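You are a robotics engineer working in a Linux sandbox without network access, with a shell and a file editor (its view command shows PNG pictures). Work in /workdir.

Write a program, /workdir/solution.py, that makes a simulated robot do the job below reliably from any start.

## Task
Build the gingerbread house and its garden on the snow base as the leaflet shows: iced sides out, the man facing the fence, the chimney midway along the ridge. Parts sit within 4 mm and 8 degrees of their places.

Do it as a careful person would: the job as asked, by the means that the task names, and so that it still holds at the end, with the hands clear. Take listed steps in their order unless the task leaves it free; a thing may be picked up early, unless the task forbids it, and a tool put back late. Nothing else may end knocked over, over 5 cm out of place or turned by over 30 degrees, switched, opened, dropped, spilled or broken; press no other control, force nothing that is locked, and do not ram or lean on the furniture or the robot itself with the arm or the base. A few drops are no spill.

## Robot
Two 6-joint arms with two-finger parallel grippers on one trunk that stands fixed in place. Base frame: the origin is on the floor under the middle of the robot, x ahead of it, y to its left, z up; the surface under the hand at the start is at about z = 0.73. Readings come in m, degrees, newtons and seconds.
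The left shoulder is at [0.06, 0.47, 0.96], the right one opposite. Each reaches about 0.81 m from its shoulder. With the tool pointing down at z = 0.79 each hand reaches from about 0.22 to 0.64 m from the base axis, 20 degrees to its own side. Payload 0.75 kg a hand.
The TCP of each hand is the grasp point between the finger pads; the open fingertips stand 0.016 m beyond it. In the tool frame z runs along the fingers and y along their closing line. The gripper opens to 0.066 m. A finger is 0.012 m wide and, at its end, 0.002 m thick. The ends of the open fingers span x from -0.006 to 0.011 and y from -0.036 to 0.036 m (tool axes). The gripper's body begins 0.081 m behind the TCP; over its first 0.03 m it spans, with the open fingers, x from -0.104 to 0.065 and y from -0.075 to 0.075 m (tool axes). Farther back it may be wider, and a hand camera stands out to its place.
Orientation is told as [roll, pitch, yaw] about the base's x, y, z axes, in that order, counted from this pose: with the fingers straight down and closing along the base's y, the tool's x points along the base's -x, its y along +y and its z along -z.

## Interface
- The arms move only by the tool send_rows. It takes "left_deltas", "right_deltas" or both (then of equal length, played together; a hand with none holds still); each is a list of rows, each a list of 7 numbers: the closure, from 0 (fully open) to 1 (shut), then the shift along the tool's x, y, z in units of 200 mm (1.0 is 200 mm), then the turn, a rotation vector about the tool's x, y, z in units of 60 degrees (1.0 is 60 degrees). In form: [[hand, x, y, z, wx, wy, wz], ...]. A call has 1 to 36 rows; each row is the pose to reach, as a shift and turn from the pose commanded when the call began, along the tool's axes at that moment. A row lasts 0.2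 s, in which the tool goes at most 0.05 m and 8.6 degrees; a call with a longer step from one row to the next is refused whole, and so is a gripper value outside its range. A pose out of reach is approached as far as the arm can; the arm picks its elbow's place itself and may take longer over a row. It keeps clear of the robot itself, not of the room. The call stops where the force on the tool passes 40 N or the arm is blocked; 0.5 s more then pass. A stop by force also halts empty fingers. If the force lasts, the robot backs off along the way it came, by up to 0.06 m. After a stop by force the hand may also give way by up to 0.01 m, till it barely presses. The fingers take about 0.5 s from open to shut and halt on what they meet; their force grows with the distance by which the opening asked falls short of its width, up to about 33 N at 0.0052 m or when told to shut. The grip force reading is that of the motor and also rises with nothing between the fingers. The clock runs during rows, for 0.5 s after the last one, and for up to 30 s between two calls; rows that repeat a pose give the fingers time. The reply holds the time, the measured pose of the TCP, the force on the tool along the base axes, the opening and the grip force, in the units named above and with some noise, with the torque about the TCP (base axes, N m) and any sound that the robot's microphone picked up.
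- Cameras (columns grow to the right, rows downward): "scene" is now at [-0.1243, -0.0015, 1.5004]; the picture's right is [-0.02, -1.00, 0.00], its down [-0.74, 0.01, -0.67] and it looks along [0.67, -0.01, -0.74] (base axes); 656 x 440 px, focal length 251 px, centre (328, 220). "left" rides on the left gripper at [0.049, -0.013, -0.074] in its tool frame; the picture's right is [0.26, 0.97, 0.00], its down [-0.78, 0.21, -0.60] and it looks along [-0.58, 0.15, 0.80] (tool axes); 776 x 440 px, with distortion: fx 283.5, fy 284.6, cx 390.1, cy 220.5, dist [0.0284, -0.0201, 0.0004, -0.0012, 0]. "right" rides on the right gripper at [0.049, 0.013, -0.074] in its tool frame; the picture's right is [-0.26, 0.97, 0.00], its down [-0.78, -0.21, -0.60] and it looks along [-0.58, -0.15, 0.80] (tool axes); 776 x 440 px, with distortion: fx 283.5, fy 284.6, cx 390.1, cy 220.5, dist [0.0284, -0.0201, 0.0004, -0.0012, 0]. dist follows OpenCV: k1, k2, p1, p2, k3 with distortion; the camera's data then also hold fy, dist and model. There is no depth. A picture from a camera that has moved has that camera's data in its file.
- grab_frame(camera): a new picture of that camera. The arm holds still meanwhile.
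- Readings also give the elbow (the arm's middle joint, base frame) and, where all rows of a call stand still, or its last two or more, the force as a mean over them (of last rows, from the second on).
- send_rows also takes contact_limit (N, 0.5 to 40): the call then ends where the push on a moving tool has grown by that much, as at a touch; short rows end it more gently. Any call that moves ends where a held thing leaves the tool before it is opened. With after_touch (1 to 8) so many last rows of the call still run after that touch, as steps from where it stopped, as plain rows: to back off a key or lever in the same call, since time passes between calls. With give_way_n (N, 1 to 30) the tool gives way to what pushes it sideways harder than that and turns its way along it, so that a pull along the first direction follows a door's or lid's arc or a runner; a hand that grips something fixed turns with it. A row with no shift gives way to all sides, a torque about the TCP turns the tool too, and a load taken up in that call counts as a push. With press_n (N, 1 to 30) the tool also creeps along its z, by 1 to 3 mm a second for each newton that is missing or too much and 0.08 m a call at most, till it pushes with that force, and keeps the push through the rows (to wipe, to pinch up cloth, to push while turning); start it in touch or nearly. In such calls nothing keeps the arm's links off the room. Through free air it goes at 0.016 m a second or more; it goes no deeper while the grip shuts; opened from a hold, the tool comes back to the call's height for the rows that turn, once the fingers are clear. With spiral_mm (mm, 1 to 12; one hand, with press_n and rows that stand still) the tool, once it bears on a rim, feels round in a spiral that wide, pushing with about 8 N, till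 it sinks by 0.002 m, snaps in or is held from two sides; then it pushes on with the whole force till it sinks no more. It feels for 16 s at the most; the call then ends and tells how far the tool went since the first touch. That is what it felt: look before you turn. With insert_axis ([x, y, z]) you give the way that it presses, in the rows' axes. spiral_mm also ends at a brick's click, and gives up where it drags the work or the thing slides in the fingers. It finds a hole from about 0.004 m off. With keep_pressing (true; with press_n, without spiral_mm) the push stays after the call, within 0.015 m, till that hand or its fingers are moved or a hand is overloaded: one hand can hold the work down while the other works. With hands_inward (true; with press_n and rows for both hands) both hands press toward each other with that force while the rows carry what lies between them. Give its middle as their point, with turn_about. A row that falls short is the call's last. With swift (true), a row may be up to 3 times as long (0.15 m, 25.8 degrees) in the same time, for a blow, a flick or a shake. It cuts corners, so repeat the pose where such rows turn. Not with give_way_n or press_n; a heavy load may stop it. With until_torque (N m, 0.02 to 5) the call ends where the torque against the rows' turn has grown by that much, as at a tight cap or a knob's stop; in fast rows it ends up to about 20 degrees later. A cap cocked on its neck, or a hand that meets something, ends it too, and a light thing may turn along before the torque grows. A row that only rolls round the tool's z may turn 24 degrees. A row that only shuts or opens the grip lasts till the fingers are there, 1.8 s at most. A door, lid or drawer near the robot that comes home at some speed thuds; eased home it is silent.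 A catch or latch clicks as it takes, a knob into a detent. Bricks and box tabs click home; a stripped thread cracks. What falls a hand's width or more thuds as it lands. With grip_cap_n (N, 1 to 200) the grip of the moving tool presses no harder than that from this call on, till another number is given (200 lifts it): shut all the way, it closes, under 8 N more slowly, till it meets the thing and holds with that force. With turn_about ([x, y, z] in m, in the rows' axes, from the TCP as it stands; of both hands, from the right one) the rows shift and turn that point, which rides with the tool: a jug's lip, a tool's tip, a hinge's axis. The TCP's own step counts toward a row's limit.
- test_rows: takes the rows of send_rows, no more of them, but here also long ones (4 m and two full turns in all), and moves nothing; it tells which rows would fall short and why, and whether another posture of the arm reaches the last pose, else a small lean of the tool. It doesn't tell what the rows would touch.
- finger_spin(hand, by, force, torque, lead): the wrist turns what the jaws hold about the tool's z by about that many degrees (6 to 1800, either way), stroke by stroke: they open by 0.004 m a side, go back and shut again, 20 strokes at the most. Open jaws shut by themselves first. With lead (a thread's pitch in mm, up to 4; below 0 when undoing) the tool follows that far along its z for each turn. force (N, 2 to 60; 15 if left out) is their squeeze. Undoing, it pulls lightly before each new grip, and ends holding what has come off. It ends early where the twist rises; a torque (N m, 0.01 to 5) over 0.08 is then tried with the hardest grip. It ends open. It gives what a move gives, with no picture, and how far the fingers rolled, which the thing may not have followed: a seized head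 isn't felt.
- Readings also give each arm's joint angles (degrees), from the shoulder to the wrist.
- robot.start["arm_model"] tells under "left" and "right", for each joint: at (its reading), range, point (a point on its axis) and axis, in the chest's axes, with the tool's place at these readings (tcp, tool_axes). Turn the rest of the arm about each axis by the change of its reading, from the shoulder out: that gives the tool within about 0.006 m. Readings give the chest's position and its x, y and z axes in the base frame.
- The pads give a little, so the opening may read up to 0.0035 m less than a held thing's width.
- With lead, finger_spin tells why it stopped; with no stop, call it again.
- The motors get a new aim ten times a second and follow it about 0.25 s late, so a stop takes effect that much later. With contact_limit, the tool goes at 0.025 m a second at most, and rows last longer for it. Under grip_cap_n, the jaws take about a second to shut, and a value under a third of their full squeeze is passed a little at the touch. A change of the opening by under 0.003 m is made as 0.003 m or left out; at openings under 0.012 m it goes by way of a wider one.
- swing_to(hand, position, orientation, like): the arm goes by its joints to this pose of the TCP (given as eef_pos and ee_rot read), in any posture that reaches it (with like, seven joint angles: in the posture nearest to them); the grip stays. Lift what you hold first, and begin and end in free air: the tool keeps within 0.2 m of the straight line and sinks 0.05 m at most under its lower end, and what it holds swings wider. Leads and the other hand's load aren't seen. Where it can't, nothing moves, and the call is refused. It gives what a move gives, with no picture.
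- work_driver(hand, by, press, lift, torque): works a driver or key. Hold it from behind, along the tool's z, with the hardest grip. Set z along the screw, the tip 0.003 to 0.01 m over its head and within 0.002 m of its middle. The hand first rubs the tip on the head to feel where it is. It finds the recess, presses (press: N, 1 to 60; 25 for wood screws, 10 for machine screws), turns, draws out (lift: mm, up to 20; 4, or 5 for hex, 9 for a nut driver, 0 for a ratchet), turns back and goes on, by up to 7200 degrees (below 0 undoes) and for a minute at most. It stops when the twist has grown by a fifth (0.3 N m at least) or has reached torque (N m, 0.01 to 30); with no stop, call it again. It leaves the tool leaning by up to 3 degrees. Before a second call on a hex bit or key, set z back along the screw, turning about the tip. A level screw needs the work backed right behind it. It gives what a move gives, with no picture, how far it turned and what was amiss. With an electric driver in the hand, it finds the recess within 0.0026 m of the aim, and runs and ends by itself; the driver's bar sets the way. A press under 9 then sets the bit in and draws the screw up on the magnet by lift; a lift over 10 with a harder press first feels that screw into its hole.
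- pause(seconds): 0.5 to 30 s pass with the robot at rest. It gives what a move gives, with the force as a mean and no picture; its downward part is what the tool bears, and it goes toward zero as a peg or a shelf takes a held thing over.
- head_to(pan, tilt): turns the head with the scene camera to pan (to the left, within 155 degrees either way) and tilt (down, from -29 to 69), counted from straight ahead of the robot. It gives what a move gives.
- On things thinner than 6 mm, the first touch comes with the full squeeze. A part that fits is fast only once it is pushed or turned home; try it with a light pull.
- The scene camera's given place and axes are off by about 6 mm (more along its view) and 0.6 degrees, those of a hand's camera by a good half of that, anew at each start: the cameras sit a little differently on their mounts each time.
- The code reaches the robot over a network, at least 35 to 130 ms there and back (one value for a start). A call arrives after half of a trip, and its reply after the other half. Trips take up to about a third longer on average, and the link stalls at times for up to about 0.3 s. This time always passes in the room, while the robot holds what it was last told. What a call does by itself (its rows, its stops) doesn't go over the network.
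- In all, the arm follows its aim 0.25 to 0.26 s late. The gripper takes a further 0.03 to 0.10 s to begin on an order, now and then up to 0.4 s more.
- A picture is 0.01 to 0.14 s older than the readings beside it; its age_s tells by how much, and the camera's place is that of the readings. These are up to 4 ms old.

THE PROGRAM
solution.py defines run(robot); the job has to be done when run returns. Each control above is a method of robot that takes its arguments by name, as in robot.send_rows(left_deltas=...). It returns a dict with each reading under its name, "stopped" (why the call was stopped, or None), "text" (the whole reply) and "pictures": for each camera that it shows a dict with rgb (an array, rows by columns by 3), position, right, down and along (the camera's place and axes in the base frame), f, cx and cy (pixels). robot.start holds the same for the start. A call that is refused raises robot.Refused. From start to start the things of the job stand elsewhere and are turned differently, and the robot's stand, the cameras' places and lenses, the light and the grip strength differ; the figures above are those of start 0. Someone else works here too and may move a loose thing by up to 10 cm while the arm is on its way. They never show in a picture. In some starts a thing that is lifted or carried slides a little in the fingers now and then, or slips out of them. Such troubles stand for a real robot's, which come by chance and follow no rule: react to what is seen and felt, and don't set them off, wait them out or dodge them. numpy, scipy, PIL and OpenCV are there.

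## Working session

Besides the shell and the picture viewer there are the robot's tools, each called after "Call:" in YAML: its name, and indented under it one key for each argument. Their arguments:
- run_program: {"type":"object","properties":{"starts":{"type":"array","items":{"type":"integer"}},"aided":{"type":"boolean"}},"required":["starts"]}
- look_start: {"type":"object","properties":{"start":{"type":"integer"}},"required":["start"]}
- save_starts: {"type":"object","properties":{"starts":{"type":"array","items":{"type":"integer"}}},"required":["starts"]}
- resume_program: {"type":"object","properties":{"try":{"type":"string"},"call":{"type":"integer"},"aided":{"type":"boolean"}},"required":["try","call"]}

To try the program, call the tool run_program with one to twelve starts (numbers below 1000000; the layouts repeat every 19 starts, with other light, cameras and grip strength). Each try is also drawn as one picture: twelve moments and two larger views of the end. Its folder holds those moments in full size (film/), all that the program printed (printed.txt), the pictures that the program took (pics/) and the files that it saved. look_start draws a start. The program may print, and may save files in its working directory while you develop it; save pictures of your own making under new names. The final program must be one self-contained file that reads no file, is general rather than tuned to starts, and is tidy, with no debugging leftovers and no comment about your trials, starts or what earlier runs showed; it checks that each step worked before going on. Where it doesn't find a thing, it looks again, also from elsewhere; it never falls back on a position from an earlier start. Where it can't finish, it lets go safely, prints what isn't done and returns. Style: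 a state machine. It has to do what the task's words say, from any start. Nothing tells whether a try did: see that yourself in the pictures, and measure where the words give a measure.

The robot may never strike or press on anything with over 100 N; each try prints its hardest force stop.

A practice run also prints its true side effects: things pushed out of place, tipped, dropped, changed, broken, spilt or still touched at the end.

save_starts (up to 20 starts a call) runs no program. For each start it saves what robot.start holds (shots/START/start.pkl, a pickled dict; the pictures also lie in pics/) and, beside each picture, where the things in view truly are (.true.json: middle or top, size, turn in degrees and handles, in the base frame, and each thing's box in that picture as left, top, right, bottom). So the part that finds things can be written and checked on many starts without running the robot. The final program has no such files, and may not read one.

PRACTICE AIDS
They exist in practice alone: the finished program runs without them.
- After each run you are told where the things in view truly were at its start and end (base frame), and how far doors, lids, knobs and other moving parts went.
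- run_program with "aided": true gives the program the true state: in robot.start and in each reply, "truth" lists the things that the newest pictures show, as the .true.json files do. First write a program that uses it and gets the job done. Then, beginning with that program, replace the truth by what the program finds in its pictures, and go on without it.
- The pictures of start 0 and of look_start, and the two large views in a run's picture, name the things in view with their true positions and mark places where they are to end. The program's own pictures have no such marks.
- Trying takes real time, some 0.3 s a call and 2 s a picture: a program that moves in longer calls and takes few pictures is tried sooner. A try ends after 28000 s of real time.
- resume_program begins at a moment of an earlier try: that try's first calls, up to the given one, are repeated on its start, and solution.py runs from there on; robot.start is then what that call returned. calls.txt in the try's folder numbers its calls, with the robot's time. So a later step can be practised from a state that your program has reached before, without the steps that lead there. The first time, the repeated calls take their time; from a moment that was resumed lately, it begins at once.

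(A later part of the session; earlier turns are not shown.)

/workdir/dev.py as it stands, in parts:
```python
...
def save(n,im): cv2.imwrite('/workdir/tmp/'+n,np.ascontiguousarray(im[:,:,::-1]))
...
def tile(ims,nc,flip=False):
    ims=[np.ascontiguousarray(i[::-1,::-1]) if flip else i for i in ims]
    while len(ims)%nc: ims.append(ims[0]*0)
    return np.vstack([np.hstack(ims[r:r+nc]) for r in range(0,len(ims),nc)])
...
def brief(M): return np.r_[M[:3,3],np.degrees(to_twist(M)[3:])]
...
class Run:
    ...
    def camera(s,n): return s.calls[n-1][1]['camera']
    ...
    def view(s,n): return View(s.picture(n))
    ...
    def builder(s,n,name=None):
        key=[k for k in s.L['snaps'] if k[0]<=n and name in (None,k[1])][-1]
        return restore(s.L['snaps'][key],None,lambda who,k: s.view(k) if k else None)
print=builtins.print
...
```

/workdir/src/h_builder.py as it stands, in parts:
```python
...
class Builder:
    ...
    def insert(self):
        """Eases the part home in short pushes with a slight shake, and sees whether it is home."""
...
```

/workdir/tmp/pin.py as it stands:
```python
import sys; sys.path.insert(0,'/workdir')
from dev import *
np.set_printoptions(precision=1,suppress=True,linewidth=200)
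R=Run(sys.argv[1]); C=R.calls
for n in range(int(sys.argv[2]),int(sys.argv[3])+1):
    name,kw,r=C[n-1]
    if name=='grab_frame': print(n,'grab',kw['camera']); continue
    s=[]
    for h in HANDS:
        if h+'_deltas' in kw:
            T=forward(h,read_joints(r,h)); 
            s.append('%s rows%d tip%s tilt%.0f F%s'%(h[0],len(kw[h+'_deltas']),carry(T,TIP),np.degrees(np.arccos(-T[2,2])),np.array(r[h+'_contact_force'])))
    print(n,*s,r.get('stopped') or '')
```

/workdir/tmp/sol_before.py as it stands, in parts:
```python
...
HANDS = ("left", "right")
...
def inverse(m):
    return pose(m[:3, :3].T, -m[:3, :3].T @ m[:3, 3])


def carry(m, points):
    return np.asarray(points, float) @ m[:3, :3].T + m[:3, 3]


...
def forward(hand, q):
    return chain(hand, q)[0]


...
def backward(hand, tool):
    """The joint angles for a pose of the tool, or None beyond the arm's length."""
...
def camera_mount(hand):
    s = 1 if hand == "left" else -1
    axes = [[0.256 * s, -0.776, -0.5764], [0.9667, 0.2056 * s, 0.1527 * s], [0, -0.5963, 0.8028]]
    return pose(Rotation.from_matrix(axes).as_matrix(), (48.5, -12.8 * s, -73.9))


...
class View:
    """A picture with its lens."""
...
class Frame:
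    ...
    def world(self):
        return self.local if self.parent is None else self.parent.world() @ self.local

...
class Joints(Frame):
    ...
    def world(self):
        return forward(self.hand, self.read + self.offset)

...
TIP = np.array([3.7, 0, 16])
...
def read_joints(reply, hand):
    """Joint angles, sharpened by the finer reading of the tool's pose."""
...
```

```bash
cd /workdir && python3 tmp/pin.py 057_start304 5 110; sed -n 40,100p runs/057_start304/trace.txt; head -3 runs/056_start304/calls.txt; wc -l runs/056_start304/calls.txt
```

```text
5 l rows11 tip[429.2 346.5 933.1] tilt0 F[-3.6  0.3 -1. ] 
6 grab left
7 l rows12 tip[409.   41.7 888.2] tilt2 F[-4.3  5.6 -0.5] 
8 grab left
9 l rows12 tip[414.1  42.3 846.6] tilt2 F[-1.4  2.4  2. ] 
10 grab left
11 l rows20 tip[ 252.3  525.5 1034.9] tilt2 F[2.5 1.  0.9] 
12 r rows11 tip[ 419.2 -299.9  933.9] tilt0 F[-3.3 -1.4  0.1] 
13 grab right
14 r rows11 tip[415.6 -42.8 876.4] tilt2 F[-4.2 -5.7 -0.3] 
15 grab right
16 r rows12 tip[415.7 -32.4 842.3] tilt2 F[-1.4 -1.7  0.2] 
17 grab right
18 r rows21 tip[ 240.3 -524.  1030.1] tilt2 F[ 2.3 -0.3  1. ] 
19 l rows22 tip[537.4  58.5 792.7] tilt13 F[-4.2  5.4  0.1] 
20 grab left
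21 l rows1 tip[542.1  60.4 766. ] tilt13 F[-0.1  0.1  1. ] 
22 grab left
23 l rows3 tip[541.3  61.3 755.7] tilt13 F[-1.5  1.1  1.2] 
24 l rows3 tip[541.5  59.9 748.4] tilt13 F[-0.1  0.3  3. ] 
25 r rows19 tip[ 406.3 -103.7  786.6] tilt13 F[-3.1 -2.5  2.2] 
26 grab right
27 r rows1 tip[410.9 -98.9 757.5] tilt12 F[-1.7 -2.5  2.1] 
28 grab right
29 r rows2 tip[413.2 -95.3 758. ] tilt13 F[ 2.6  2.3 -0.9] 
30 r rows2 tip[409.9 -98.2 749. ] tilt13 F[0.8 0.5 2.2] 
31 r rows3 tip[409.9 -98.3 745.4] tilt13 F[-7.2 -7.2 16. ] 
32 l rows3 tip[541.7  60.  748.1] tilt13 F[-2.2  1.1  6.4] r rows3 tip[411.7 -99.6 745.7] tilt12 F[ -3.9 -15.8   9.9] 
33 l rows3 tip[546.1  67.9 748.2] tilt13 F[ 1.  -0.4 -1.7] r rows3 tip[379.4 -50.9 746.8] tilt13 F[-1.7 -6.1  3.3] 
34 l rows3 tip[545.3  71.8 748.2] tilt12 F[ 2.4 -2.  -0.2] r rows3 tip[360.9 -12.8 748. ] tilt14 F[-1.  -6.9  2.1] 
35 l rows3 tip[543.4  77.2 747.6] tilt11 F[ 3.5 -0.3  7.5] r rows3 tip[348.2  26.9 748.7] tilt15 F[ -2.6 -12.    3.6] 
36 l rows1 tip[541.9  78.6 747.5] tilt11 F[ 3.8 -0.4  4.8] r rows1 tip[343.8  40.4 748.9] tilt15 F[ -1.9 -14.2   5. ] 
37 grab left
38 grab right
39 l rows3 tip[527.4  69.7 748. ] tilt10 F[ 8.4 -5.  -1. ] r rows3 tip[327.1  61.1 749.4] tilt16 F[ -3.8 -12.7   3.9] 
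40 grab left
41 grab right
42 l rows7 tip[525.1  67.7 783.8] tilt10 F[ 2.4 -3.5 -1.8] r rows7 tip[326.7  59.1 775.6] tilt16 F[ 0.7  0.1 -2.4] 
43 grab left
44 grab right
45 l rows22 tip[ 252.   523.9 1038.1] tilt3 F[1.8 0.1 1.5] 
46 r rows25 tip[ 241.3 -525.6 1036.3] tilt3 F[2.2 0.  0.7] 
47 grab scene
48 l rows22 tip[524.6  68.6 790.6] tilt9 F[-5.3  4.8  0.8] 
49 grab left
50 l rows1 tip[528.7  71.1 765.5] tilt9 F[ 1.2 -1.4  1. ] 
51 grab left
52 l rows2 tip[526.6  71.8 756. ] tilt9 F[-5.4  4.5  1.9] 
53 l rows3 tip[528.3  71.3 748. ] tilt9 F[-4.6  2.5  1.2] 
54 r rows22 tip[360.7   7.6 786.1] tilt17 F[-2.1 -3.6  1.2] 
55 grab right
56 r rows1 tip[362.    9.8 759.3] tilt18 F[-0.5 -0.5  1.4] 
57 grab right
58 r rows2 tip[363.9   7.2 751.2] tilt17 F[-1.8  0.3  1.5] 
59 r rows5 tip[366.2  10.7 746.1] tilt18 F[ -8.6 -12.8  11.6] 
60 l rows3 tip[528.6  69.5 750. ] tilt10 F[ 4.1  0.3 -1.6] r rows3 tip[366.9   9.6 748.1] tilt18 F[ -4.5 -10.7   6.2] 
61 l rows3 tip[526.3  49.7 750. ] tilt13 F[2.6 3.8 4.1] r rows3 tip[357.6  18.3 749.1] tilt19 F[ 0.2 -9.   2.6] 
62 l rows3 tip[511.1  16.1 749.9] tilt16 F[-3.1  8.4  2.7] r rows3 tip[340.8  27.7 750. ] tilt20 F[ -3.2 -10.    5.3] 
63 l rows3 tip[492.8 -11.8 750.3] tilt18 F[-2.8  8.6  3.5] r rows3 tip[329.7  40.6 751.1] tilt20 F[ -3.1 -10.1   3.4] 
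64 l rows1 tip[492.9 -12.2 750.1] tilt18 F[2.9 3.1 3.4] r rows1 tip[330.2  43.7 751.5] tilt20 F[ -4.1 -15.7   7.2] 
65 grab left
66 grab right
67 l rows3 tip[459.6 -37.1 750.4] tilt18 F[ 6.2 -4.3 -2.4] r rows3 tip[314.4  57.2 751.7] tilt21 F[ -4.9 -12.7   4.9] 
68 grab left
69 grab right
70 l rows7 tip[458.2 -36.4 783.8] tilt18 F[ 0.5 -0.7 -2.4] r rows7 tip[319.4  55.1 783.6] tilt20 F[ 0.1  0.2 -2. ] 
71 grab left
72 grab right
73 r rows26 tip[ 242.  -524.6 1037.5] tilt2 F[ 2.  -0.8  0.6] 
74 l rows24 tip[ 250.2  520.1 1036.5] tilt2 F[1.9 0.5 1.5] 
75 grab scene
76 l rows18 tip[318.3 124.4 793.7] tilt2 F[-1.7  2.8  0.8] 
77 grab left
78 l rows1 tip[318.9 123.9 764.8] tilt2 F[ 0.6 -0.8  1.2] 
79 grab left
80 l rows2 tip[318.7 125.2 755. ] tilt2 F[ 0.3 -0.1  1.1] 
81 l rows3 tip[318.6 124.4 746. ] tilt2 F[-1.3  3.9  4. ] 
82 r rows22 tip[463.5 -33.6 783.7] tilt17 F[-3.4 -4.2  0.7] 
83 grab right
84 r rows1 tip[462.5 -34.  758.4] tilt17 F[0.6 0.  1.8] 
85 grab right
86 r rows2 tip[461.9 -34.1 748.7] tilt17 F[-3.3 -3.   1.5] 
87 r rows5 tip[462.3 -31.4 745.9] tilt18 F[-4.3 -5.2 14.3] 
88 r rows3 tip[461.3 -33.  751.9] tilt17 F[ 4.9  4.8 -2. ] 
89 grab right
90 r rows3 tip[463.  -31.1 746.2] tilt17 F[-2.9 -2.3  5.9] 
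91 r rows3 tip[462.6 -32.6 753.8] tilt17 F[ 6.   4.8 -2.6] 
92 grab right
93 r rows5 tip[463.6 -30.4 746.1] tilt18 F[-7.4 -8.5 10.8] 
94 r rows3 tip[463.5 -31.  755.9] tilt17 F[ 4.5  3.3 -2.4] 
95 grab right
96 r rows1 tip[462.2 -32.  750.8] tilt17 F[-1.7 -2.2  1.6] 
97 r rows6 tip[463.5 -30.1 746. ] tilt18 F[-9.1 -7.3 12.7] 
98 r rows3 tip[461.3 -34.2 750.8] tilt17 F[ 2.7  2.7 -2.9] 
99 grab right
100 l rows8 tip[318.4 122.4 779.6] tilt1 F[ 1.7 -0.4 -2.9] 
101 r rows8 tip[462.6 -41.5 785.2] tilt17 F[ 5.   5.  -1.8] 
102 r rows21 tip[ 239.2 -524.4 1039.6] tilt3 F[ 2.5 -1.2  0.8] 
103 l rows18 tip[ 252.2  521.5 1036.8] tilt3 F[ 2.5 -0.1  0.7] 
104 l rows18 tip[315.7 122.  793.9] tilt2 F[-1.3  2.5 -0.3] 
105 grab left
106 l rows1 tip[317.5 122.7 765.9] tilt2 F[ 0.2 -0.3  1.1] 
107 grab left
108 l rows3 tip[318.2 123.8 755. ] tilt2 F[ 0.5 -0.1  1.2] 
109 l rows3 tip[318.7 124.5 745.8] tilt2 F[-1.9 -0.4  5.1] 
110 r rows22 tip[462.4 -35.  784. ] tilt17 F[-4.3 -3.4  0.8] 
   PIN 57 right [-68. -95.] lean [0.3 0.2] joints [ 60.  48.  77. -11.  40.  66.]
      nudge #58 0 [-0.9] [-0.9]
   SEAT 59 -2.3
      base ok | #65l e26 q0.75 s58 z1.8 d12.9/9.3 | #66r e48 q0.94 s107 z1.0 d11.1/9.2
      base ok | #68l e29 q0.76 s63 z1.4 d7.2/4.3 | #69r e49 q0.94 s103 z1.6 d6.4/4.5
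      base ok | #71l e40 q0.83 s81 z1.0 d0.5/0.1 | #72r e61 q0.95 s147 z0.5 d0.3/0.0
    base [421.1  81.3 751.4  -0.1   0.3 -47.3] [([0.421, 0.077, 0.746], -48.0)]
CHOOSE [left wall] call 75 t=130 real=243 cpu=22
SLIDE_BASE [left wall] call 75 t=130 real=243 cpu=22
      base ok | #77l e33 q0.79 s81 z1.0 d1.3/0.3
      base ok | #79l e44 q0.87 s94 z1.4 d0.7/0.1
   PIN 79 left [-106.  -40.] lean [0. 0.] joints [-54.  34. 101.   1.  43.  -4.]
      nudge #80 0 [-0.6] [-0.6]
   SEAT 81 -6.5
      base ok | #83r e35 q0.75 s123 z1.2 d1.6/0.1
      base ok | #85r e33 q0.70 s143 z1.1 d0.4/0.1
   PIN 85 right [106. -40.] lean [-0.3  0.2] joints [42. 57. 58. 17. 57. 79.]
      nudge #86 0 [0.3] [0.3]
      base ok | #89r e34 q0.70 s145 z0.8 d0.4/0.0
      nudge #89 0 [-0.2] [-0.2]
      base ok | #92r e27 q0.67 s144 z0.3 d0.9/0.5
      nudge #92 0 [0.2] [0.2]
      base ok | #95r e33 q0.69 s143 z0.5 d0.2/0.0
      nudge #96 0 [0.2] [0.2]
      base ok | #99r e32 q0.68 s147 z0.5 d0.2/0.0
   SEAT 99 -0.1
blocked: the finger tips miss the slot
BACK_OFF [left wall] call 99 t=163 real=331 cpu=29
CHOOSE [left wall] call 101 t=168 real=338 cpu=29
SLIDE_BASE [left wall] call 101 t=168 real=338 cpu=29
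      base ok | #105l e38 q0.84 s80 z0.8 d0.8/0.3
      base ok | #107l e50 q0.91 s97 z0.7 d0.3/0.1
   PIN 107 left [-106.  -40.] lean [0. 0.] joints [-54.  34. 101.   1.  43.  -5.]
      nudge #108 0 [0.3] [0.3]
   SEAT 109 -6.5
      base ok | #111r e40 q0.79 s128 z1.0 d1.0/0.2
      base ok | #113r e36 q0.72 s143 z0.7 d0.3/0.0
   PIN 113 right [106. -40.] lean [-0.3  0.2] joints [42. 58. 57. 17. 57. 79.]
      nudge #115 0 [0.1] [0.1]
      base ok | #118r e36 q0.72 s145 z0.7 d0.3/0.0
      nudge #120 0 [0.5] [0.5]
      base ok | #123r e31 q0.68 s146 z0.7 d0.3/0.0
      nudge #125 0 [-0.8] [-0.8]
      base ok | #128r e33 q0.69 s146 z0.5 d0.2/0.0
      nudge #129 0 [0.2] [0.2]
      base ok | #132r e29 q0.66 s145 z0.6 d0.3/0.0
   SEAT 132 -0.0
blocked: the finger tips miss the slot
BACK_OFF [left wall] call 132 t=214 real=443 cpu=36
CHOOSE [left wall] call 134 t=219 real=450 cpu=36
SLIDE_BASE [left wall] call 134 t=219 real=450 cpu=36
      base ok | #138l e34 q0.80 s77 z0.8 d1.2/0.2
      base ok | #140l e46 q0.86 s98 z0.6 d0.3/0.1
   PIN 140 left [-106.  -40.] lean [0. 0.] joints [-54.  34. 101.   1.  43.  -4.]
      nudge #141 0 [-0.8] [-0.8]
   SEAT 142 -6.5
      base ok | #144r e35 q0.75 s129 z0.5 d0.6/0.1
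      base ok | #146r e37 q0.73 s144 z0.2 d0.1/0.0
   PIN 146 right [106. -40.] lean [-0.3  0.2] joints [42. 58. 57. 17. 57. 79.]
      nudge #147 0 [-0.2] [-0.2]
      base ok | #150r e30 q0.67 s143 z1.1 d0.4/0.1
1 4.1 s send_rows
2 7.7 s send_rows
3 8.8 s head_to
1391 runs/056_start304/calls.txt
```

```bash
cd /workdir && cat > tmp/v.py <<'EOF'
import sys; sys.path.insert(0,'/workdir')
from dev import *
R=Run(sys.argv[1]); ims=[]
for n in map(int,sys.argv[2].split(',')):
    v=R.view(n); im=v.rgb.astype(float); im=(255*(im/255)**0.6).astype(np.uint8)
    c=im[100:260,290:490]; c=cv2.resize(c,None,fx=3.5,fy=3.5,interpolation=cv2.INTER_CUBIC)
    cv2.putText(c,'%d %s'%(n,R.camera(n)),(5,20),0,0.7,(255,255,0),2); ims.append(c)
save('m.png',tile(ims,int(sys.argv[3])))
EOF
python3 tmp/v.py 057_start304 37,38,65,66,85,89 3
```

```text
(no output)
```

View /workdir/tmp/m.png

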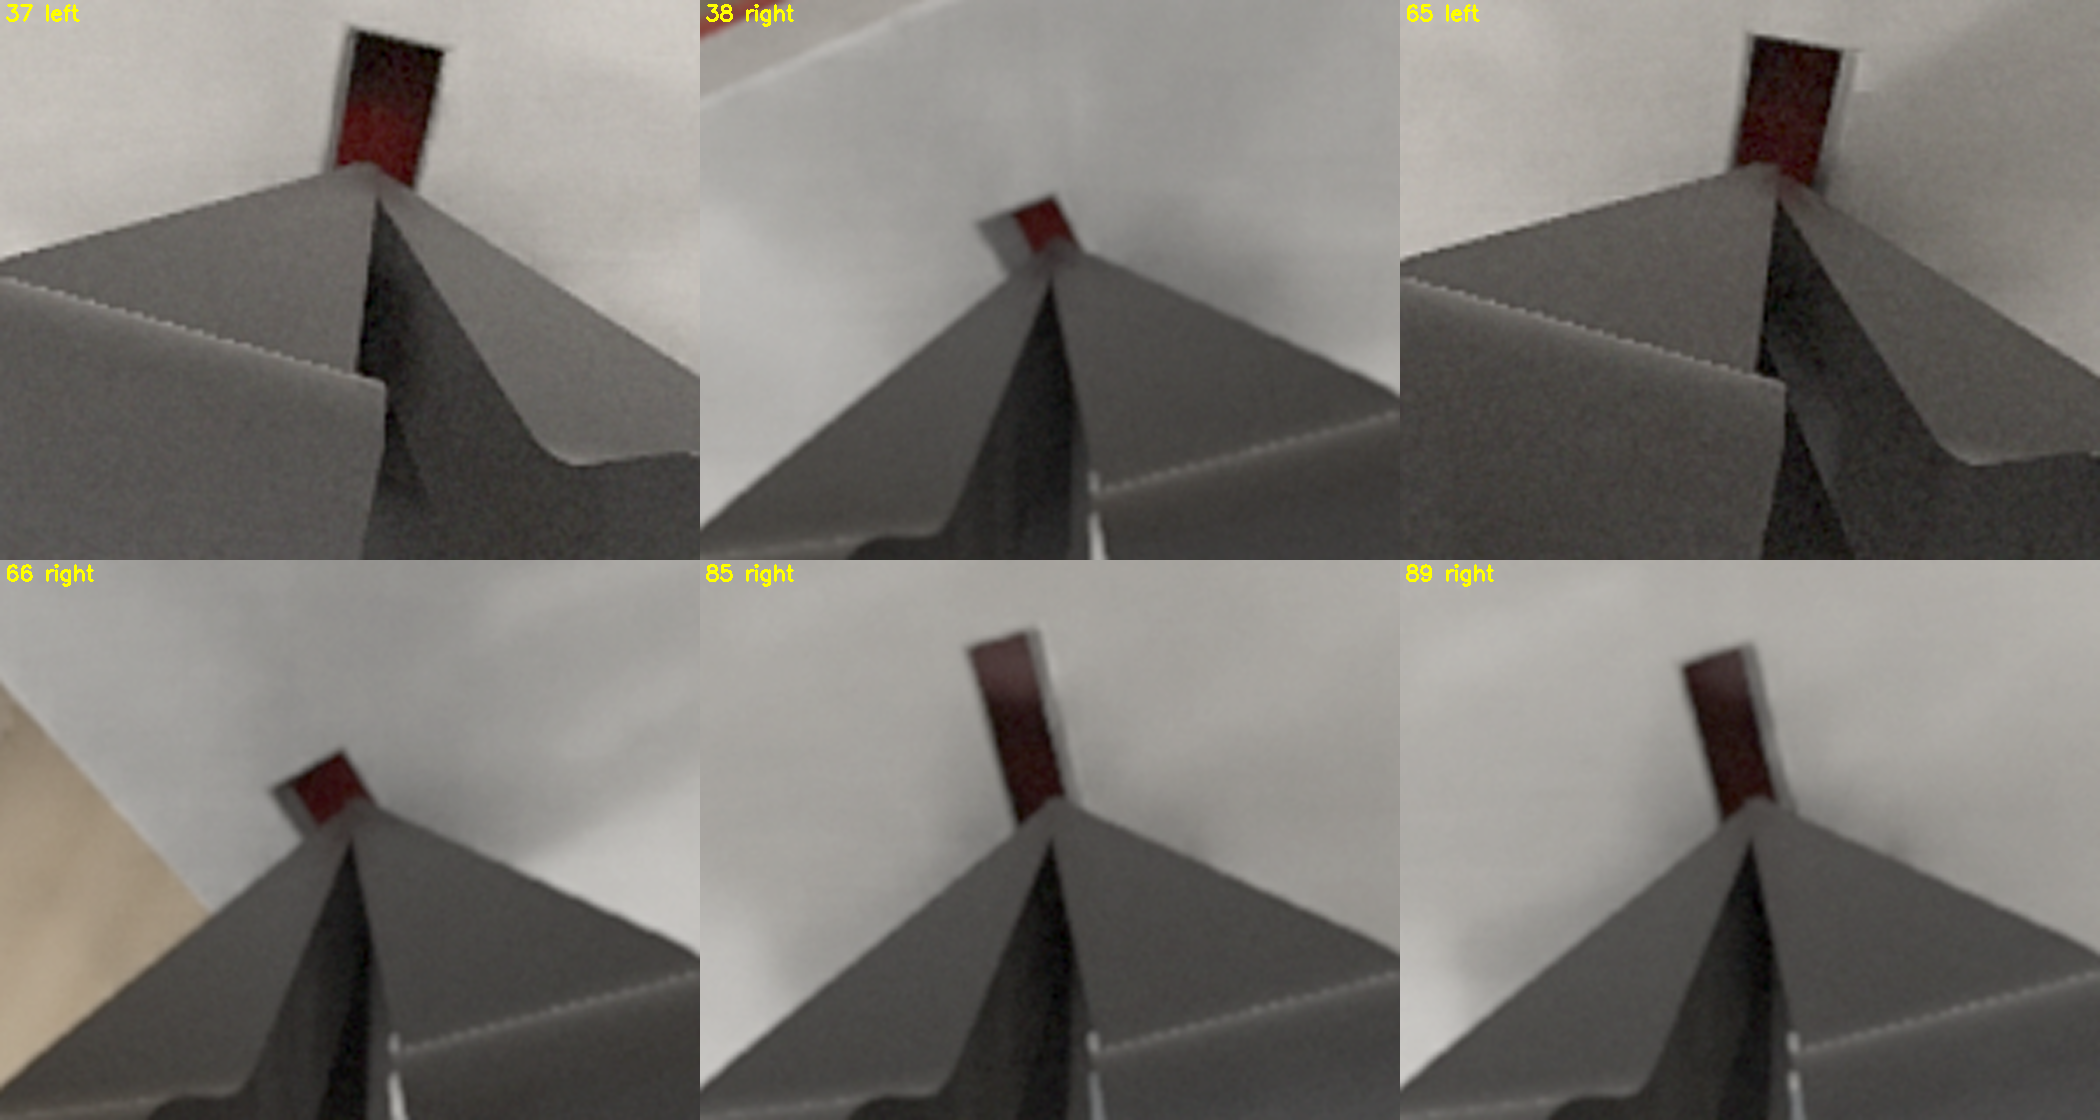

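```bash
cd /workdir && cat > tmp/h.py <<'EOF'
import sys; sys.path.insert(0,'/workdir')
from dev import *
R=Run(sys.argv[1])
for h in HANDS: print(h,{k:v for k,v in R.L['start']['pictures'][h].items() if k in('f','fy','cx','cy','dist')})
for o in R.obs:
    if o['name']=='base' and o['n'] and R.camera(o['n']) in HANDS and o['n']<int(sys.argv[2]):
        n=o['n']; h=R.camera(n)
        try: b=R.builder(n+12)
        except Exception as e: continue
        cam=b.world.hands[h].camera.local
        tip=carry(inverse(o['place'])@inverse(cam),TIP); tip0=carry(inverse(o['before'])@inverse(cam),TIP)
        print(n,h,'tip in base',tip,'before',tip0,'cam',brief(inverse(camera_mount(h))@cam))
EOF
python3 tmp/h.py 057_start304 100; ls runs | tail -40; sed -n 1,75p src/c_vision.py
```

```text
left {'f': 283.5, 'cx': 390.1, 'cy': 220.5, 'fy': 284.6, 'dist': array([ 0.03, -0.02,  0.  , -0.  ,  0.  ])}
right {'f': 283.5, 'cx': 390.1, 'cy': 220.5, 'fy': 284.6, 'dist': array([ 0.03, -0.02,  0.  , -0.  ,  0.  ])}
8 left tip in base [  8.7   49.49 134.55] before [  6.84  49.58 135.63] cam [ 0.37  3.82  4.89 -0.19  0.26 -0.38]
10 left tip in base [12.2  45.8  92.64] before [12.4  46.28 92.32] cam [ 0.37  3.82  4.89 -0.19  0.26 -0.38]
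15 right tip in base [-55.25  -6.29 122.23] before [-50.51  -2.4  127.95] cam [-2.84 -0.73 -8.36 -0.16  0.23 -0.03]
17 right tip in base [-46.91   0.57  88.42] before [-46.24  -2.37  88.65] cam [-2.84 -0.73 -8.36 -0.16  0.23 -0.03]
20 left tip in base [103.   -38.74  37.63] before [103.09 -39.31  38.32] cam [ 0.37  3.82  4.89 -0.19  0.26 -0.38]
22 left tip in base [107.67 -41.11  10.79] before [108.26 -41.28  10.16] cam [ 0.37  3.82  4.89 -0.19  0.26 -0.38]
26 right tip in base [-108.45  -40.37   34.85] before [-103.14  -39.9    34.68] cam [-2.84 -0.73 -8.36 -0.16  0.23 -0.03]
28 right tip in base [-101.82  -40.87    5.61] before [-101.46  -40.86    6.01] cam [-2.84 -0.73 -8.36 -0.16  0.23 -0.03]
37 left tip in base [105.84 -41.05  -7.32] before [116.02 -31.14  -6.87] cam [ 0.44  3.79  4.89 -0.21  0.23 -0.39]
38 right tip in base [-102.03  -40.47   -5.51] before [-87.43 -57.33  -5.03] cam [-2.85 -0.71 -8.4  -0.16  0.23 -0.04]
40 left tip in base [105.72 -41.31  -6.81] before [111.12 -29.7   -6.61] cam [ 0.44  3.79  4.89 -0.21  0.23 -0.39]
41 right tip in base [-102.02  -39.88   -5.23] before [-93.89 -48.9   -5.35] cam [-2.85 -0.71 -8.4  -0.16  0.23 -0.04]
43 left tip in base [103.42 -43.23  28.86] before [103.23 -43.2   28.78] cam [ 0.44  3.79  4.89 -0.21  0.23 -0.39]
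44 right tip in base [-102.15  -42.02   20.92] before [-102.33  -41.89   21.16] cam [-2.85 -0.71 -8.4  -0.16  0.23 -0.04]
49 left tip in base [103.06 -42.69  36.1 ] before [102.19 -42.85  36.44] cam [ 0.44  3.79  4.89 -0.21  0.23 -0.39]
51 left tip in base [107.27 -39.93  10.76] before [107.19 -39.65  10.69] cam [ 0.44  3.79  4.89 -0.21  0.23 -0.39]
55 right tip in base [-68.18 -96.01  33.54] before [-67.24 -96.15  33.66] cam [-2.85 -0.71 -8.4  -0.16  0.23 -0.04]
57 right tip in base [-66.69 -93.97   6.94] before [-66.55 -94.04   6.71] cam [-2.85 -0.71 -8.4  -0.16  0.23 -0.04]
65 left tip in base [108.09 -41.57  -5.58] before [109.95 -11.19  -5.82] cam [ 0.43  3.8   4.9  -0.2   0.23 -0.39]
66 right tip in base [-63.57 -94.31  -3.94] before [-49.26 -92.26  -3.88] cam [-2.85 -0.71 -8.41 -0.16  0.24 -0.04]
68 left tip in base [108.53 -40.96  -5.32] before [108.21 -26.21  -4.81] cam [ 0.43  3.8   4.9  -0.2   0.23 -0.39]
69 right tip in base [-63.71 -93.63  -3.79] before [-58.45 -92.42  -3.24] cam [-2.85 -0.71 -8.41 -0.16  0.24 -0.04]
71 left tip in base [107.45 -41.79  28.2 ] before [107.34 -42.23  28.01] cam [ 0.43  3.8   4.9  -0.2   0.23 -0.39]
72 right tip in base [-59.16 -91.    28.62] before [-59.32 -91.13  28.76] cam [-2.85 -0.71 -8.41 -0.16  0.24 -0.04]
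77 left tip in base [-106.    -40.52   39.96] before [-106.99  -39.77   39.86] cam [ 0.43  3.8   4.9  -0.2   0.23 -0.39]
79 left tip in base [-105.34  -40.3    10.59] before [-105.55  -39.61   10.5 ] cam [ 0.43  3.8   4.9  -0.2   0.23 -0.39]
83 right tip in base [108.57 -39.16  32.25] before [107.59 -40.22  31.6 ] cam [-2.85 -0.71 -8.41 -0.16  0.24 -0.04]
85 right tip in base [108.87 -39.59   6.9 ] before [109.05 -39.64   6.5 ] cam [-2.85 -0.71 -8.41 -0.16  0.24 -0.04]
89 right tip in base [107.13 -39.84   0.81] before [106.97 -39.94   1.15] cam [-2.82 -0.72 -8.42 -0.16  0.22 -0.04]
92 right tip in base [107.6  -40.27   2.78] before [107.56 -38.62   2.7 ] cam [-2.82 -0.72 -8.42 -0.16  0.22 -0.04]
95 right tip in base [107.01 -38.49   5.05] before [107.14 -38.5    5.22] cam [-2.82 -0.72 -8.42 -0.16  0.22 -0.04]
99 right tip in base [107.9  -42.43  -0.4 ] before [107.96 -42.53  -0.55] cam [-2.82 -0.72 -8.42 -0.16  0.22 -0.04]
052_start221
052_start224
052_start226
052_start234
053_start228
053_start229
053_start233
053_start237
053_start240
053_start242
053_start244
053_start256
054_start258
054_start260
054_start261
054_start265
054_start266
054_start269
054_start271
054_start274
054_start275
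055_start279
055_start280
055_start285
055_start288
055_start293
055_start294
056_start304
056_start305
056_start306
056_start307
056_start308
056_start309
056_start310
056_start311
056_start312
056_start313
056_start314
056_start315
057_start304
# ---------------------------------------------------------------- vision

LOG_OFFSET = 12.0
EDGE_NOISE = 0.3  # pixels
SHARP_NOISE, ROUND_NOISE = 0.2, 0.35  # millimetres; a shiny ball's rim shifts with the light
TONE_MIX = np.array([[0.2, 0.3, 0.1], [1, -1, 0], [0, 0.7, -0.7]], np.float32)


def tone(rgb):
    """Brightness, redness and yellowness on a log scale: differences don't depend on the light."""
    return np.log(rgb + LOG_OFFSET) @ TONE_MIX.T


TONES = tone(PALETTE)


class View:
    """A picture with its lens."""

    def __init__(self, picture):
        self.rgb = np.asarray(picture["rgb"], np.float32)
        self.size = np.array(self.rgb.shape[1::-1])
        self.focal = np.array([picture["f"], picture.get("fy", picture["f"])])
        self.centre = np.array([picture["cx"], picture["cy"]])
        self.lens = np.array(picture.get("dist", np.zeros(5)), float)
        axes = np.array([picture["right"], picture["down"], picture["along"]]).T
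        self.stated = pose(Rotation.from_matrix(axes).as_matrix(), np.array(picture["position"]) * 1000)
        self.tones, self.slopes = tone(self.rgb), {}

    def pixels(self, points):
        x, y = np.moveaxis(points[..., :2] / np.maximum(points[..., 2:], 1e-3), -1, 0)
        k1, k2, p1, p2, k3 = self.lens
        r2 = np.minimum(x * x + y * y, 3.0)
        scale = 1 + r2 * (k1 + r2 * (k2 + r2 * k3))
        bent = (x * scale + 2 * p1 * x * y + p2 * (r2 + 2 * x * x),
                y * scale + 2 * p2 * x * y + p1 * (r2 + 2 * y * y))
        return np.stack(bent, -1) * self.focal + self.centre

    def rays(self, pixels):
        rays = lifted((pixels - self.centre) / self.focal, 1)
        for _ in range(4):
            rays[:, :2] += (pixels - self.pixels(rays)) / self.focal
        return rays

    def inside(self, pixels, margin=5):
        return ((pixels > margin) & (pixels < self.size - 1 - margin)).all(-1)

    def sample(self, pixels):
        pixels = pixels.astype(np.float32)
        return cv2.remap(self.rgb, pixels[..., 0], pixels[..., 1], cv2.INTER_CUBIC,
                         borderMode=cv2.BORDER_REPLICATE).clip(0, 255)

    def slope(self, blur):
        """Gradients of the tones, scaled so that a step reads as its height."""
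        if blur not in self.slopes:
            soft = cv2.GaussianBlur(self.tones, (0, 0), blur) * np.float32(np.hypot(blur, 1) * 2.5 / 8)
            both = np.dstack([cv2.Sobel(soft, cv2.CV_32F, *order) for order in ((1, 0), (0, 1))])
            both[[0, -1]] = both[:, [0, -1]] = 0
            self.slopes[blur] = both.reshape(-1, 6)
        return self.slopes[blur]


def cast(rays, solids):
    """Depth, colour and solid's index along each ray; solids are (pose in the camera, pieces)."""
    depth, colour, index = np.full(len(rays), np.inf), np.full(len(rays), WOOD), np.full(len(rays), -1)
    for k, (place, pieces) in enumerate(solids):
        eye, local = inverse(place)[:3, 3], rays @ place[:3, :3]
        for piece in pieces:
            reach, paint = piece.hit(eye, local)
            nearer = reach < depth
            depth[nearer], colour[nearer], index[nearer] = reach[nearer], paint[nearer], k
    return depth, colour, index


class Outline:
```

```bash
cd /workdir && cat > tmp/h2.py <<'EOF'
import sys; sys.path.insert(0,'/workdir')
from dev import *
R=Run(sys.argv[1]); h=sys.argv[2]
for n in range(int(sys.argv[3]),int(sys.argv[4])):
    name,kw,r=R.calls[n-1]
    if name=='grab_frame':
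        if kw['camera']!=h: continue
        T=View(dict(r['pictures'][h],rgb=np.zeros((4,4,3)))).stated@inverse(camera_mount(h)); print(n,'pic',carry(T,TIP),np.degrees(backward(h,T)),r['pictures'][h].get('age_s'))
    elif h+'_deltas' in kw:
        q=read_joints(r,h); D=np.array(kw[h+'_deltas']); print(n,'mov',carry(forward(h,q),TIP),np.degrees(q),'F',np.array(r[h+'_contact_force']),'t',r['t'],'rows',len(D),'last',D[-1,1:4]*200,D[-1,4:]*60, kw.get('contact_limit'))
EOF
python3 tmp/h2.py 057_start304 right 82 102; python3 tmp/h2.py 057_start304 left 76 82
```

```text
82 mov [463.53 -33.6  783.7 ] [41.73 53.52 56.21 16.3  62.21 81.09] F [-3.4 -4.2  0.7] t 146.3 rows 22 last [-218.94  498.02  233.46] [-17.39   8.09  43.88] None
83 pic [464.67 -35.14 778.35] [41.51 54.   56.36 16.49 61.7  80.73] 0.027
84 mov [462.55 -33.98 758.39] [41.72 55.07 58.44 17.2  57.84 79.94] F [0.6 0.  1.8] t 147.2 rows 1 last [-6.31 -9.83 29.63] [ 0.33  0.01 -0.15] None
85 pic [464.17 -35.52 752.57] [41.5  55.65 58.49 17.34 57.22 79.58] 0.032
86 mov [461.85 -34.13 748.68] [41.89 56.54 57.32 16.67 58.2  79.9 ] F [-3.3 -3.   1.5] t 148.8 rows 2 last [-1.83  0.66  6.09] [ 0.04 -0.28 -0.52] 16.0
87 mov [462.34 -31.35 745.93] [41.91 56.78 57.59 17.4  57.   79.33] F [-4.3 -5.2 14.3] t 150.3 rows 5 last [-2.42 -4.28 13.59] [-0.13  0.38  0.35] None
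88 mov [461.34 -32.95 751.93] [41.94 55.92 58.   17.01 57.67 79.83] F [ 4.9  4.8 -2. ] t 151.5 rows 3 last [  7.48  10.68 -32.92] [-1.38 -0.26 -0.38] None
89 pic [462.67 -34.41 746.91] [41.73 56.46 57.96 17.13 57.26 79.55] 0.029
90 mov [462.95 -31.06 746.15] [41.87 57.01 57.08 17.4  57.39 79.31] F [-2.9 -2.3  5.9] t 153.3 rows 3 last [-6.12 -7.51 28.72] [0.89 0.29 0.19] None
91 mov [462.61 -32.58 753.83] [41.86 56.02 57.41 16.99 58.18 79.92] F [ 6.   4.8 -2.6] t 154.4 rows 3 last [  6.88   7.15 -30.34] [-0.8  -0.25 -0.23] None
92 pic [463.93 -33.94 748.8 ] [41.66 56.57 57.34 17.1  57.79 79.59] 0.036
93 mov [463.57 -30.41 746.06] [41.9  57.01 57.11 17.38 57.09 79.01] F [-7.4 -8.5 10.8] t 156.6 rows 5 last [-6.84 -6.95 30.33] [ 0.94  0.35 -0.18] None
94 mov [463.52 -30.99 755.87] [41.9  56.07 56.93 16.99 58.38 79.31] F [ 4.5  3.3 -2.4] t 157.8 rows 3 last [  7.5   10.88 -33.05] [-1.39 -0.27 -0.38] None
95 pic [464.92 -32.45 751.17] [41.7  56.54 56.95 17.1  57.92 79.  ] 0.045
96 mov [462.17 -31.96 750.82] [41.91 56.4  57.28 17.1  57.97 79.24] F [-1.7 -2.2  1.6] t 159.9 rows 1 last [ -5.44 -12.03  22.69] [2.08 0.09 0.6 ] 16.0
97 mov [463.47 -30.07 746.01] [41.79 57.24 56.72 17.77 57.49 78.91] F [-9.1 -7.3 12.7] t 161.7 rows 6 last [-5.57 -0.65 11.34] [-0.36  0.17  0.29] None
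98 mov [461.34 -34.23 750.79] [41.79 56.41 57.2  17.01 58.7  79.72] F [ 2.7  2.7 -2.9] t 162.8 rows 3 last [  6.89   7.19 -30.42] [-0.81 -0.26 -0.23] None
99 pic [462.54 -35.94 745.72] [41.56 56.92 57.22 17.15 58.29 79.39] 0.027
101 mov [462.65 -41.5  785.17] [41.14 51.98 58.98 16.67 61.2  79.82] F [ 5.   5.  -1.8] t 167.7 rows 8 last [  1.99   0.33 -34.79] [ 0.18 -0.09  0.15] None
76 mov [318.35 124.35 793.73] [-53.57  28.28 100.16   0.99  50.06  -4.04] F [-1.7  2.8  0.8] t 137.9 rows 18 last [ -78.64 -410.5   230.57] [ 3.38 -1.75 47.95] None
77 pic [318.3  123.95 793.6 ] [-53.63  28.35 100.08   1.04  50.08  -4.1 ] 0.051
78 mov [318.92 123.92 764.77] [-53.6   31.77 100.87   1.2   45.6   -4.12] F [ 0.6 -0.8  1.2] t 138.9 rows 1 last [ 5.44  0.57 32.05] [-0.44  0.36  0.48] None
79 pic [318.96 123.92 764.22] [-53.6   31.86 100.85   1.23  45.56  -4.13] 0.033
80 mov [318.71 125.2  755.03] [-53.68  32.83 101.36   1.68  43.97  -4.03] F [ 0.3 -0.1  1.1] t 140.1 rows 2 last [0.81 0.17 7.8 ] [-0.01  0.05  0.36] 16.0
81 mov [318.55 124.36 746.05] [-53.56  34.34 100.73   1.1   43.6   -3.52] F [-1.3  3.9  4. ] t 141.3 rows 3 last [-4.33 -1.85  8.19] [ 0.45 -0.47 -0.37] None
```

```bash
cd /workdir && grep -n "def camera_mount" -B3 -A10 src/a_geometry.py; grep -n "camera_mount" src/*.py; cat > tmp/mount.py <<'EOF'
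import sys; sys.path.insert(0,'/workdir')
from dev import *
seen={}
for f in sorted(glob.glob('runs/*/log.pkl'))[::-1]:
    s=int(f.split('start')[1].split('/')[0])
    if s in seen: continue
    try: st=pickle.load(open(f,'rb'))['start']
    except Exception as e: continue
    if not st.get('pictures') or st.get('t',0)>0.5: continue
    seen[s]=st
for f in glob.glob('shots/*/start.pkl'):
    s=int(f.split('/')[1]); 
    if s not in seen: seen[s]=pickle.load(open(f,'rb'))
rows=[]
for s,st in sorted(seen.items()):
    for h in HANDS:
        if h not in st['pictures']: continue
        V=View(dict(st['pictures'][h],rgb=np.zeros((4,4,3))))
        d=brief(inverse(forward(h,read_joints(st,h))@camera_mount(h))@V.stated)
        rows.append((np.linalg.norm(d[:3]),s,h,d,V.focal))
print(len(rows)); print(np.percentile([r[0] for r in rows],[10,50,75,90,95,99]))
for r in sorted(rows,key=lambda r:-r[0])[:25]: print(r[1:])
EOF
python3 tmp/mount.py
```

```text
149-    return -np.inf if q is None else np.degrees(min((q - JOINT_LOW).min(), (JOINT_HIGH - q).min()))
150-
151-
152:def camera_mount(hand):
153-    s = 1 if hand == "left" else -1
154-    axes = [[0.256 * s, -0.776, -0.5764], [0.9667, 0.2056 * s, 0.1527 * s], [0, -0.5963, 0.8028]]
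155-    return pose(Rotation.from_matrix(axes).as_matrix(), (48.5, -12.8 * s, -73.9))
156-
157-
src/a_geometry.py:152:def camera_mount(hand):
src/e_world.py:76:        self.camera = Frame(belief, self.tool, camera_mount(name), spread((2, 2, 4.5), 0.25))
src/f_motion.py:206:        read = backward(hand.name, hand.view.stated @ inverse(camera_mount(hand.name)))
src/g_planning.py:28:    eye = camera_mount(hand.name)[:3, 3]
218
[0.16 0.31 0.41 0.51 0.58 1.13]
(304, 'right', array([-0.16, -0.09,  5.4 ,  0.01,  0.03,  0.07]), array([283.5, 284.6]))
(216, 'left', array([ 0.05, -0.1 ,  2.97, -0.05,  0.01, -0.1 ]), array([283.5, 284.6]))
(120, 'left', array([-0.23, -0.28,  1.09, -0.05,  0.01,  0.  ]), array([283.5, 284.6]))
(118, 'left', array([-0.05, -1.02, -0.05, -0.06,  0.07,  0.01]), array([283.5, 284.6]))
(233, 'left', array([-0.16, -0.79,  0.13, -0.06, -0.  , -0.03]), array([283.5, 284.6]))
(256, 'right', array([ 0.15, -0.55, -0.32,  0.06,  0.  ,  0.05]), array([283.5, 284.6]))
(265, 'right', array([ 0.31, -0.52, -0.24, -0.1 , -0.04, -0.11]), array([283.5, 284.6]))
(8, 'right', array([ 0.4 , -0.48, -0.15, -0.01, -0.05,  0.01]), array([283.5, 284.6]))
(147, 'right', array([ 0.3 , -0.48, -0.28, -0.12, -0.02, -0.02]), array([283.5, 284.6]))
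(26, 'left', array([-0.25, -0.46, -0.31, -0.02, -0.03,  0.04]), array([283.5, 284.6]))
(226, 'right', array([ 0.1 , -0.55,  0.23,  0.02, -0.04,  0.06]), array([283.5, 284.6]))
(133, 'left', array([-0.09, -0.35, -0.45,  0.02, -0.07, -0.04]), array([283.5, 284.6]))
(141, 'right', array([ 0.29, -0.48, -0.12,  0.04, -0.08, -0.06]), array([283.5, 284.6]))
(209, 'right', array([ 0.1 , -0.55, -0.11, -0.18,  0.02,  0.06]), array([283.5, 284.6]))
(118, 'right', array([-0.47,  0.03, -0.3 , -0.03, -0.  ,  0.08]), array([283.5, 284.6]))
(114, 'right', array([-0.41, -0.31, -0.15, -0.01,  0.06,  0.07]), array([283.5, 284.6]))
(124, 'right', array([-0.24, -0.33, -0.35, -0.05, -0.01,  0.01]), array([283.5, 284.6]))
(98, 'right', array([ 0.26, -0.43, -0.17, -0.02, -0.02,  0.03]), array([283.5, 284.6]))
(240, 'left', array([ 0.12, -0.48,  0.17, -0.06,  0.06, -0.08]), array([283.5, 284.6]))
(294, 'right', array([ 0.18, -0.35, -0.35, -0.05,  0.11,  0.04]), array([283.5, 284.6]))
(149, 'right', array([-0.07, -0.46, -0.24, -0.01,  0.13,  0.12]), array([283.5, 284.6]))
(212, 'left', array([-0.46, -0.12, -0.2 , -0.1 , -0.  , -0.15]), array([283.5, 284.6]))
(112, 'right', array([ 0.5 ,  0.08,  0.03, -0.04,  0.01,  0.01]), array([283.5, 284.6]))
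(196, 'right', array([-0.22, -0.3 , -0.33, -0.05, -0.12, -0.02]), array([283.5, 284.6]))
(11, 'left', array([-0.24, -0.26, -0.34, -0.03,  0.01,  0.04]), array([283.5, 284.6]))
```

```bash
cd /workdir && cat > tmp/mount2.py <<'EOF'
import sys; sys.path.insert(0,'/workdir')
from dev import *
seen=set(); rows=[]
for f in sorted(glob.glob('runs/*/log.pkl'))[::-1]:
    s=int(f.split('start')[1].split('/')[0])
    if s in seen: continue
    try: L=pickle.load(open(f,'rb'))
    except Exception as e: continue
    seen.add(s); last=L['start']; D={h:[] for h in HANDS}
    for name,kw,r in L['calls'][:200]:
        if name=='grab_frame':
            h=kw['camera']
            if h in HANDS and h+'_eef_pos' in last:
                V=View(dict(r['pictures'][h],rgb=np.zeros((4,4,3))))
                D[h].append(brief(inverse(forward(h,read_joints(last,h))@camera_mount(h))@V.stated))
        elif 'left_eef_pos' in r: last=r
    for h in HANDS:
        if len(D[h])>5:
            m=np.median(D[h],0); st=L['start']
            d=brief(inverse(forward(h,read_joints(st,h))@camera_mount(h))@View(dict(st['pictures'][h],rgb=np.zeros((4,4,3)))).stated) if st.get('pictures') and h in st['pictures'] else np.zeros(6)
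            rows.append((np.linalg.norm(m[:3]),s,h,len(D[h]),m,d[:3]))
print(len(rows),np.percentile([r[0] for r in rows],[10,50,75,90,95,99]), np.median([r[4] for r in rows],0))
for r in sorted(rows,key=lambda r:-r[0])[:12]: print(*r[1:])
for r in rows:
    if r[1] in(118,120,233): print(*r[1:])
print(list(L['calls'][5][2].keys()),[list(c[2].keys()) for c in L['calls'] if c[0]=='grab_frame'][0])
EOF
python3 tmp/mount2.py
```

```text
217 [0.1  0.17 0.22 0.26 0.3  1.18] [-0.02 -0.11 -0.06 -0.06  0.01 -0.01]
304 right 34 [ 0.03 -0.01  5.56  0.01 -0.03  0.08] [-0.16 -0.09  5.4 ]
216 left 41 [-0.03 -0.21  3.09 -0.08  0.01 -0.04] [ 0.05 -0.1   2.97]
120 left 43 [-0.05 -0.13  1.19 -0.06  0.   -0.02] [-0.23 -0.28  1.09]
118 left 41 [-0.07 -1.07 -0.06 -0.06  0.02 -0.04] [-0.05 -1.02 -0.05]
233 left 44 [-0.15 -0.88 -0.01 -0.07  0.02 -0.05] [-0.16 -0.79  0.13]
209 right 28 [ 0.16 -0.14 -0.29 -0.06 -0.03 -0.06] [ 0.1  -0.55 -0.11]
158 right 23 [ 0.15 -0.15 -0.25 -0.03 -0.02  0.01] [-0.08 -0.07 -0.14]
120 right 18 [ 0.06 -0.16 -0.28 -0.07 -0.01  0.03] [-0.38 -0.15  0.14]
37 right 40 [ 0.03 -0.25 -0.2  -0.05  0.02 -0.03] [ 0.01 -0.43 -0.15]
237 right 26 [ 0.24 -0.19 -0.08 -0.04 -0.02  0.  ] [ 0.02 -0.29  0.01]
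139 right 25 [ 0.2  -0.13 -0.2  -0.04  0.01  0.01] [-0.28 -0.08  0.15]
269 right 32 [ 0.22 -0.2  -0.04 -0.06  0.03 -0.01] [-0.   -0.43 -0.09]
233 left 44 [-0.15 -0.88 -0.01 -0.07  0.02 -0.05] [-0.16 -0.79  0.13]
233 right 22 [-0.03 -0.06 -0.1  -0.06 -0.    0.  ] [ 0.02 -0.16  0.14]
120 left 43 [-0.05 -0.13  1.19 -0.06  0.   -0.02] [-0.23 -0.28  1.09]
120 right 18 [ 0.06 -0.16 -0.28 -0.07 -0.01  0.03] [-0.38 -0.15  0.14]
118 left 41 [-0.07 -1.07 -0.06 -0.06  0.02 -0.04] [-0.05 -1.02 -0.05]
118 right 25 [ 0.17 -0.05 -0.19 -0.06  0.01  0.01] [-0.47  0.03 -0.3 ]
['stopped', 'text', 'taken', 'truth', 'pictures'] ['stopped', 'text', 'taken', 'truth', 'pictures']
```

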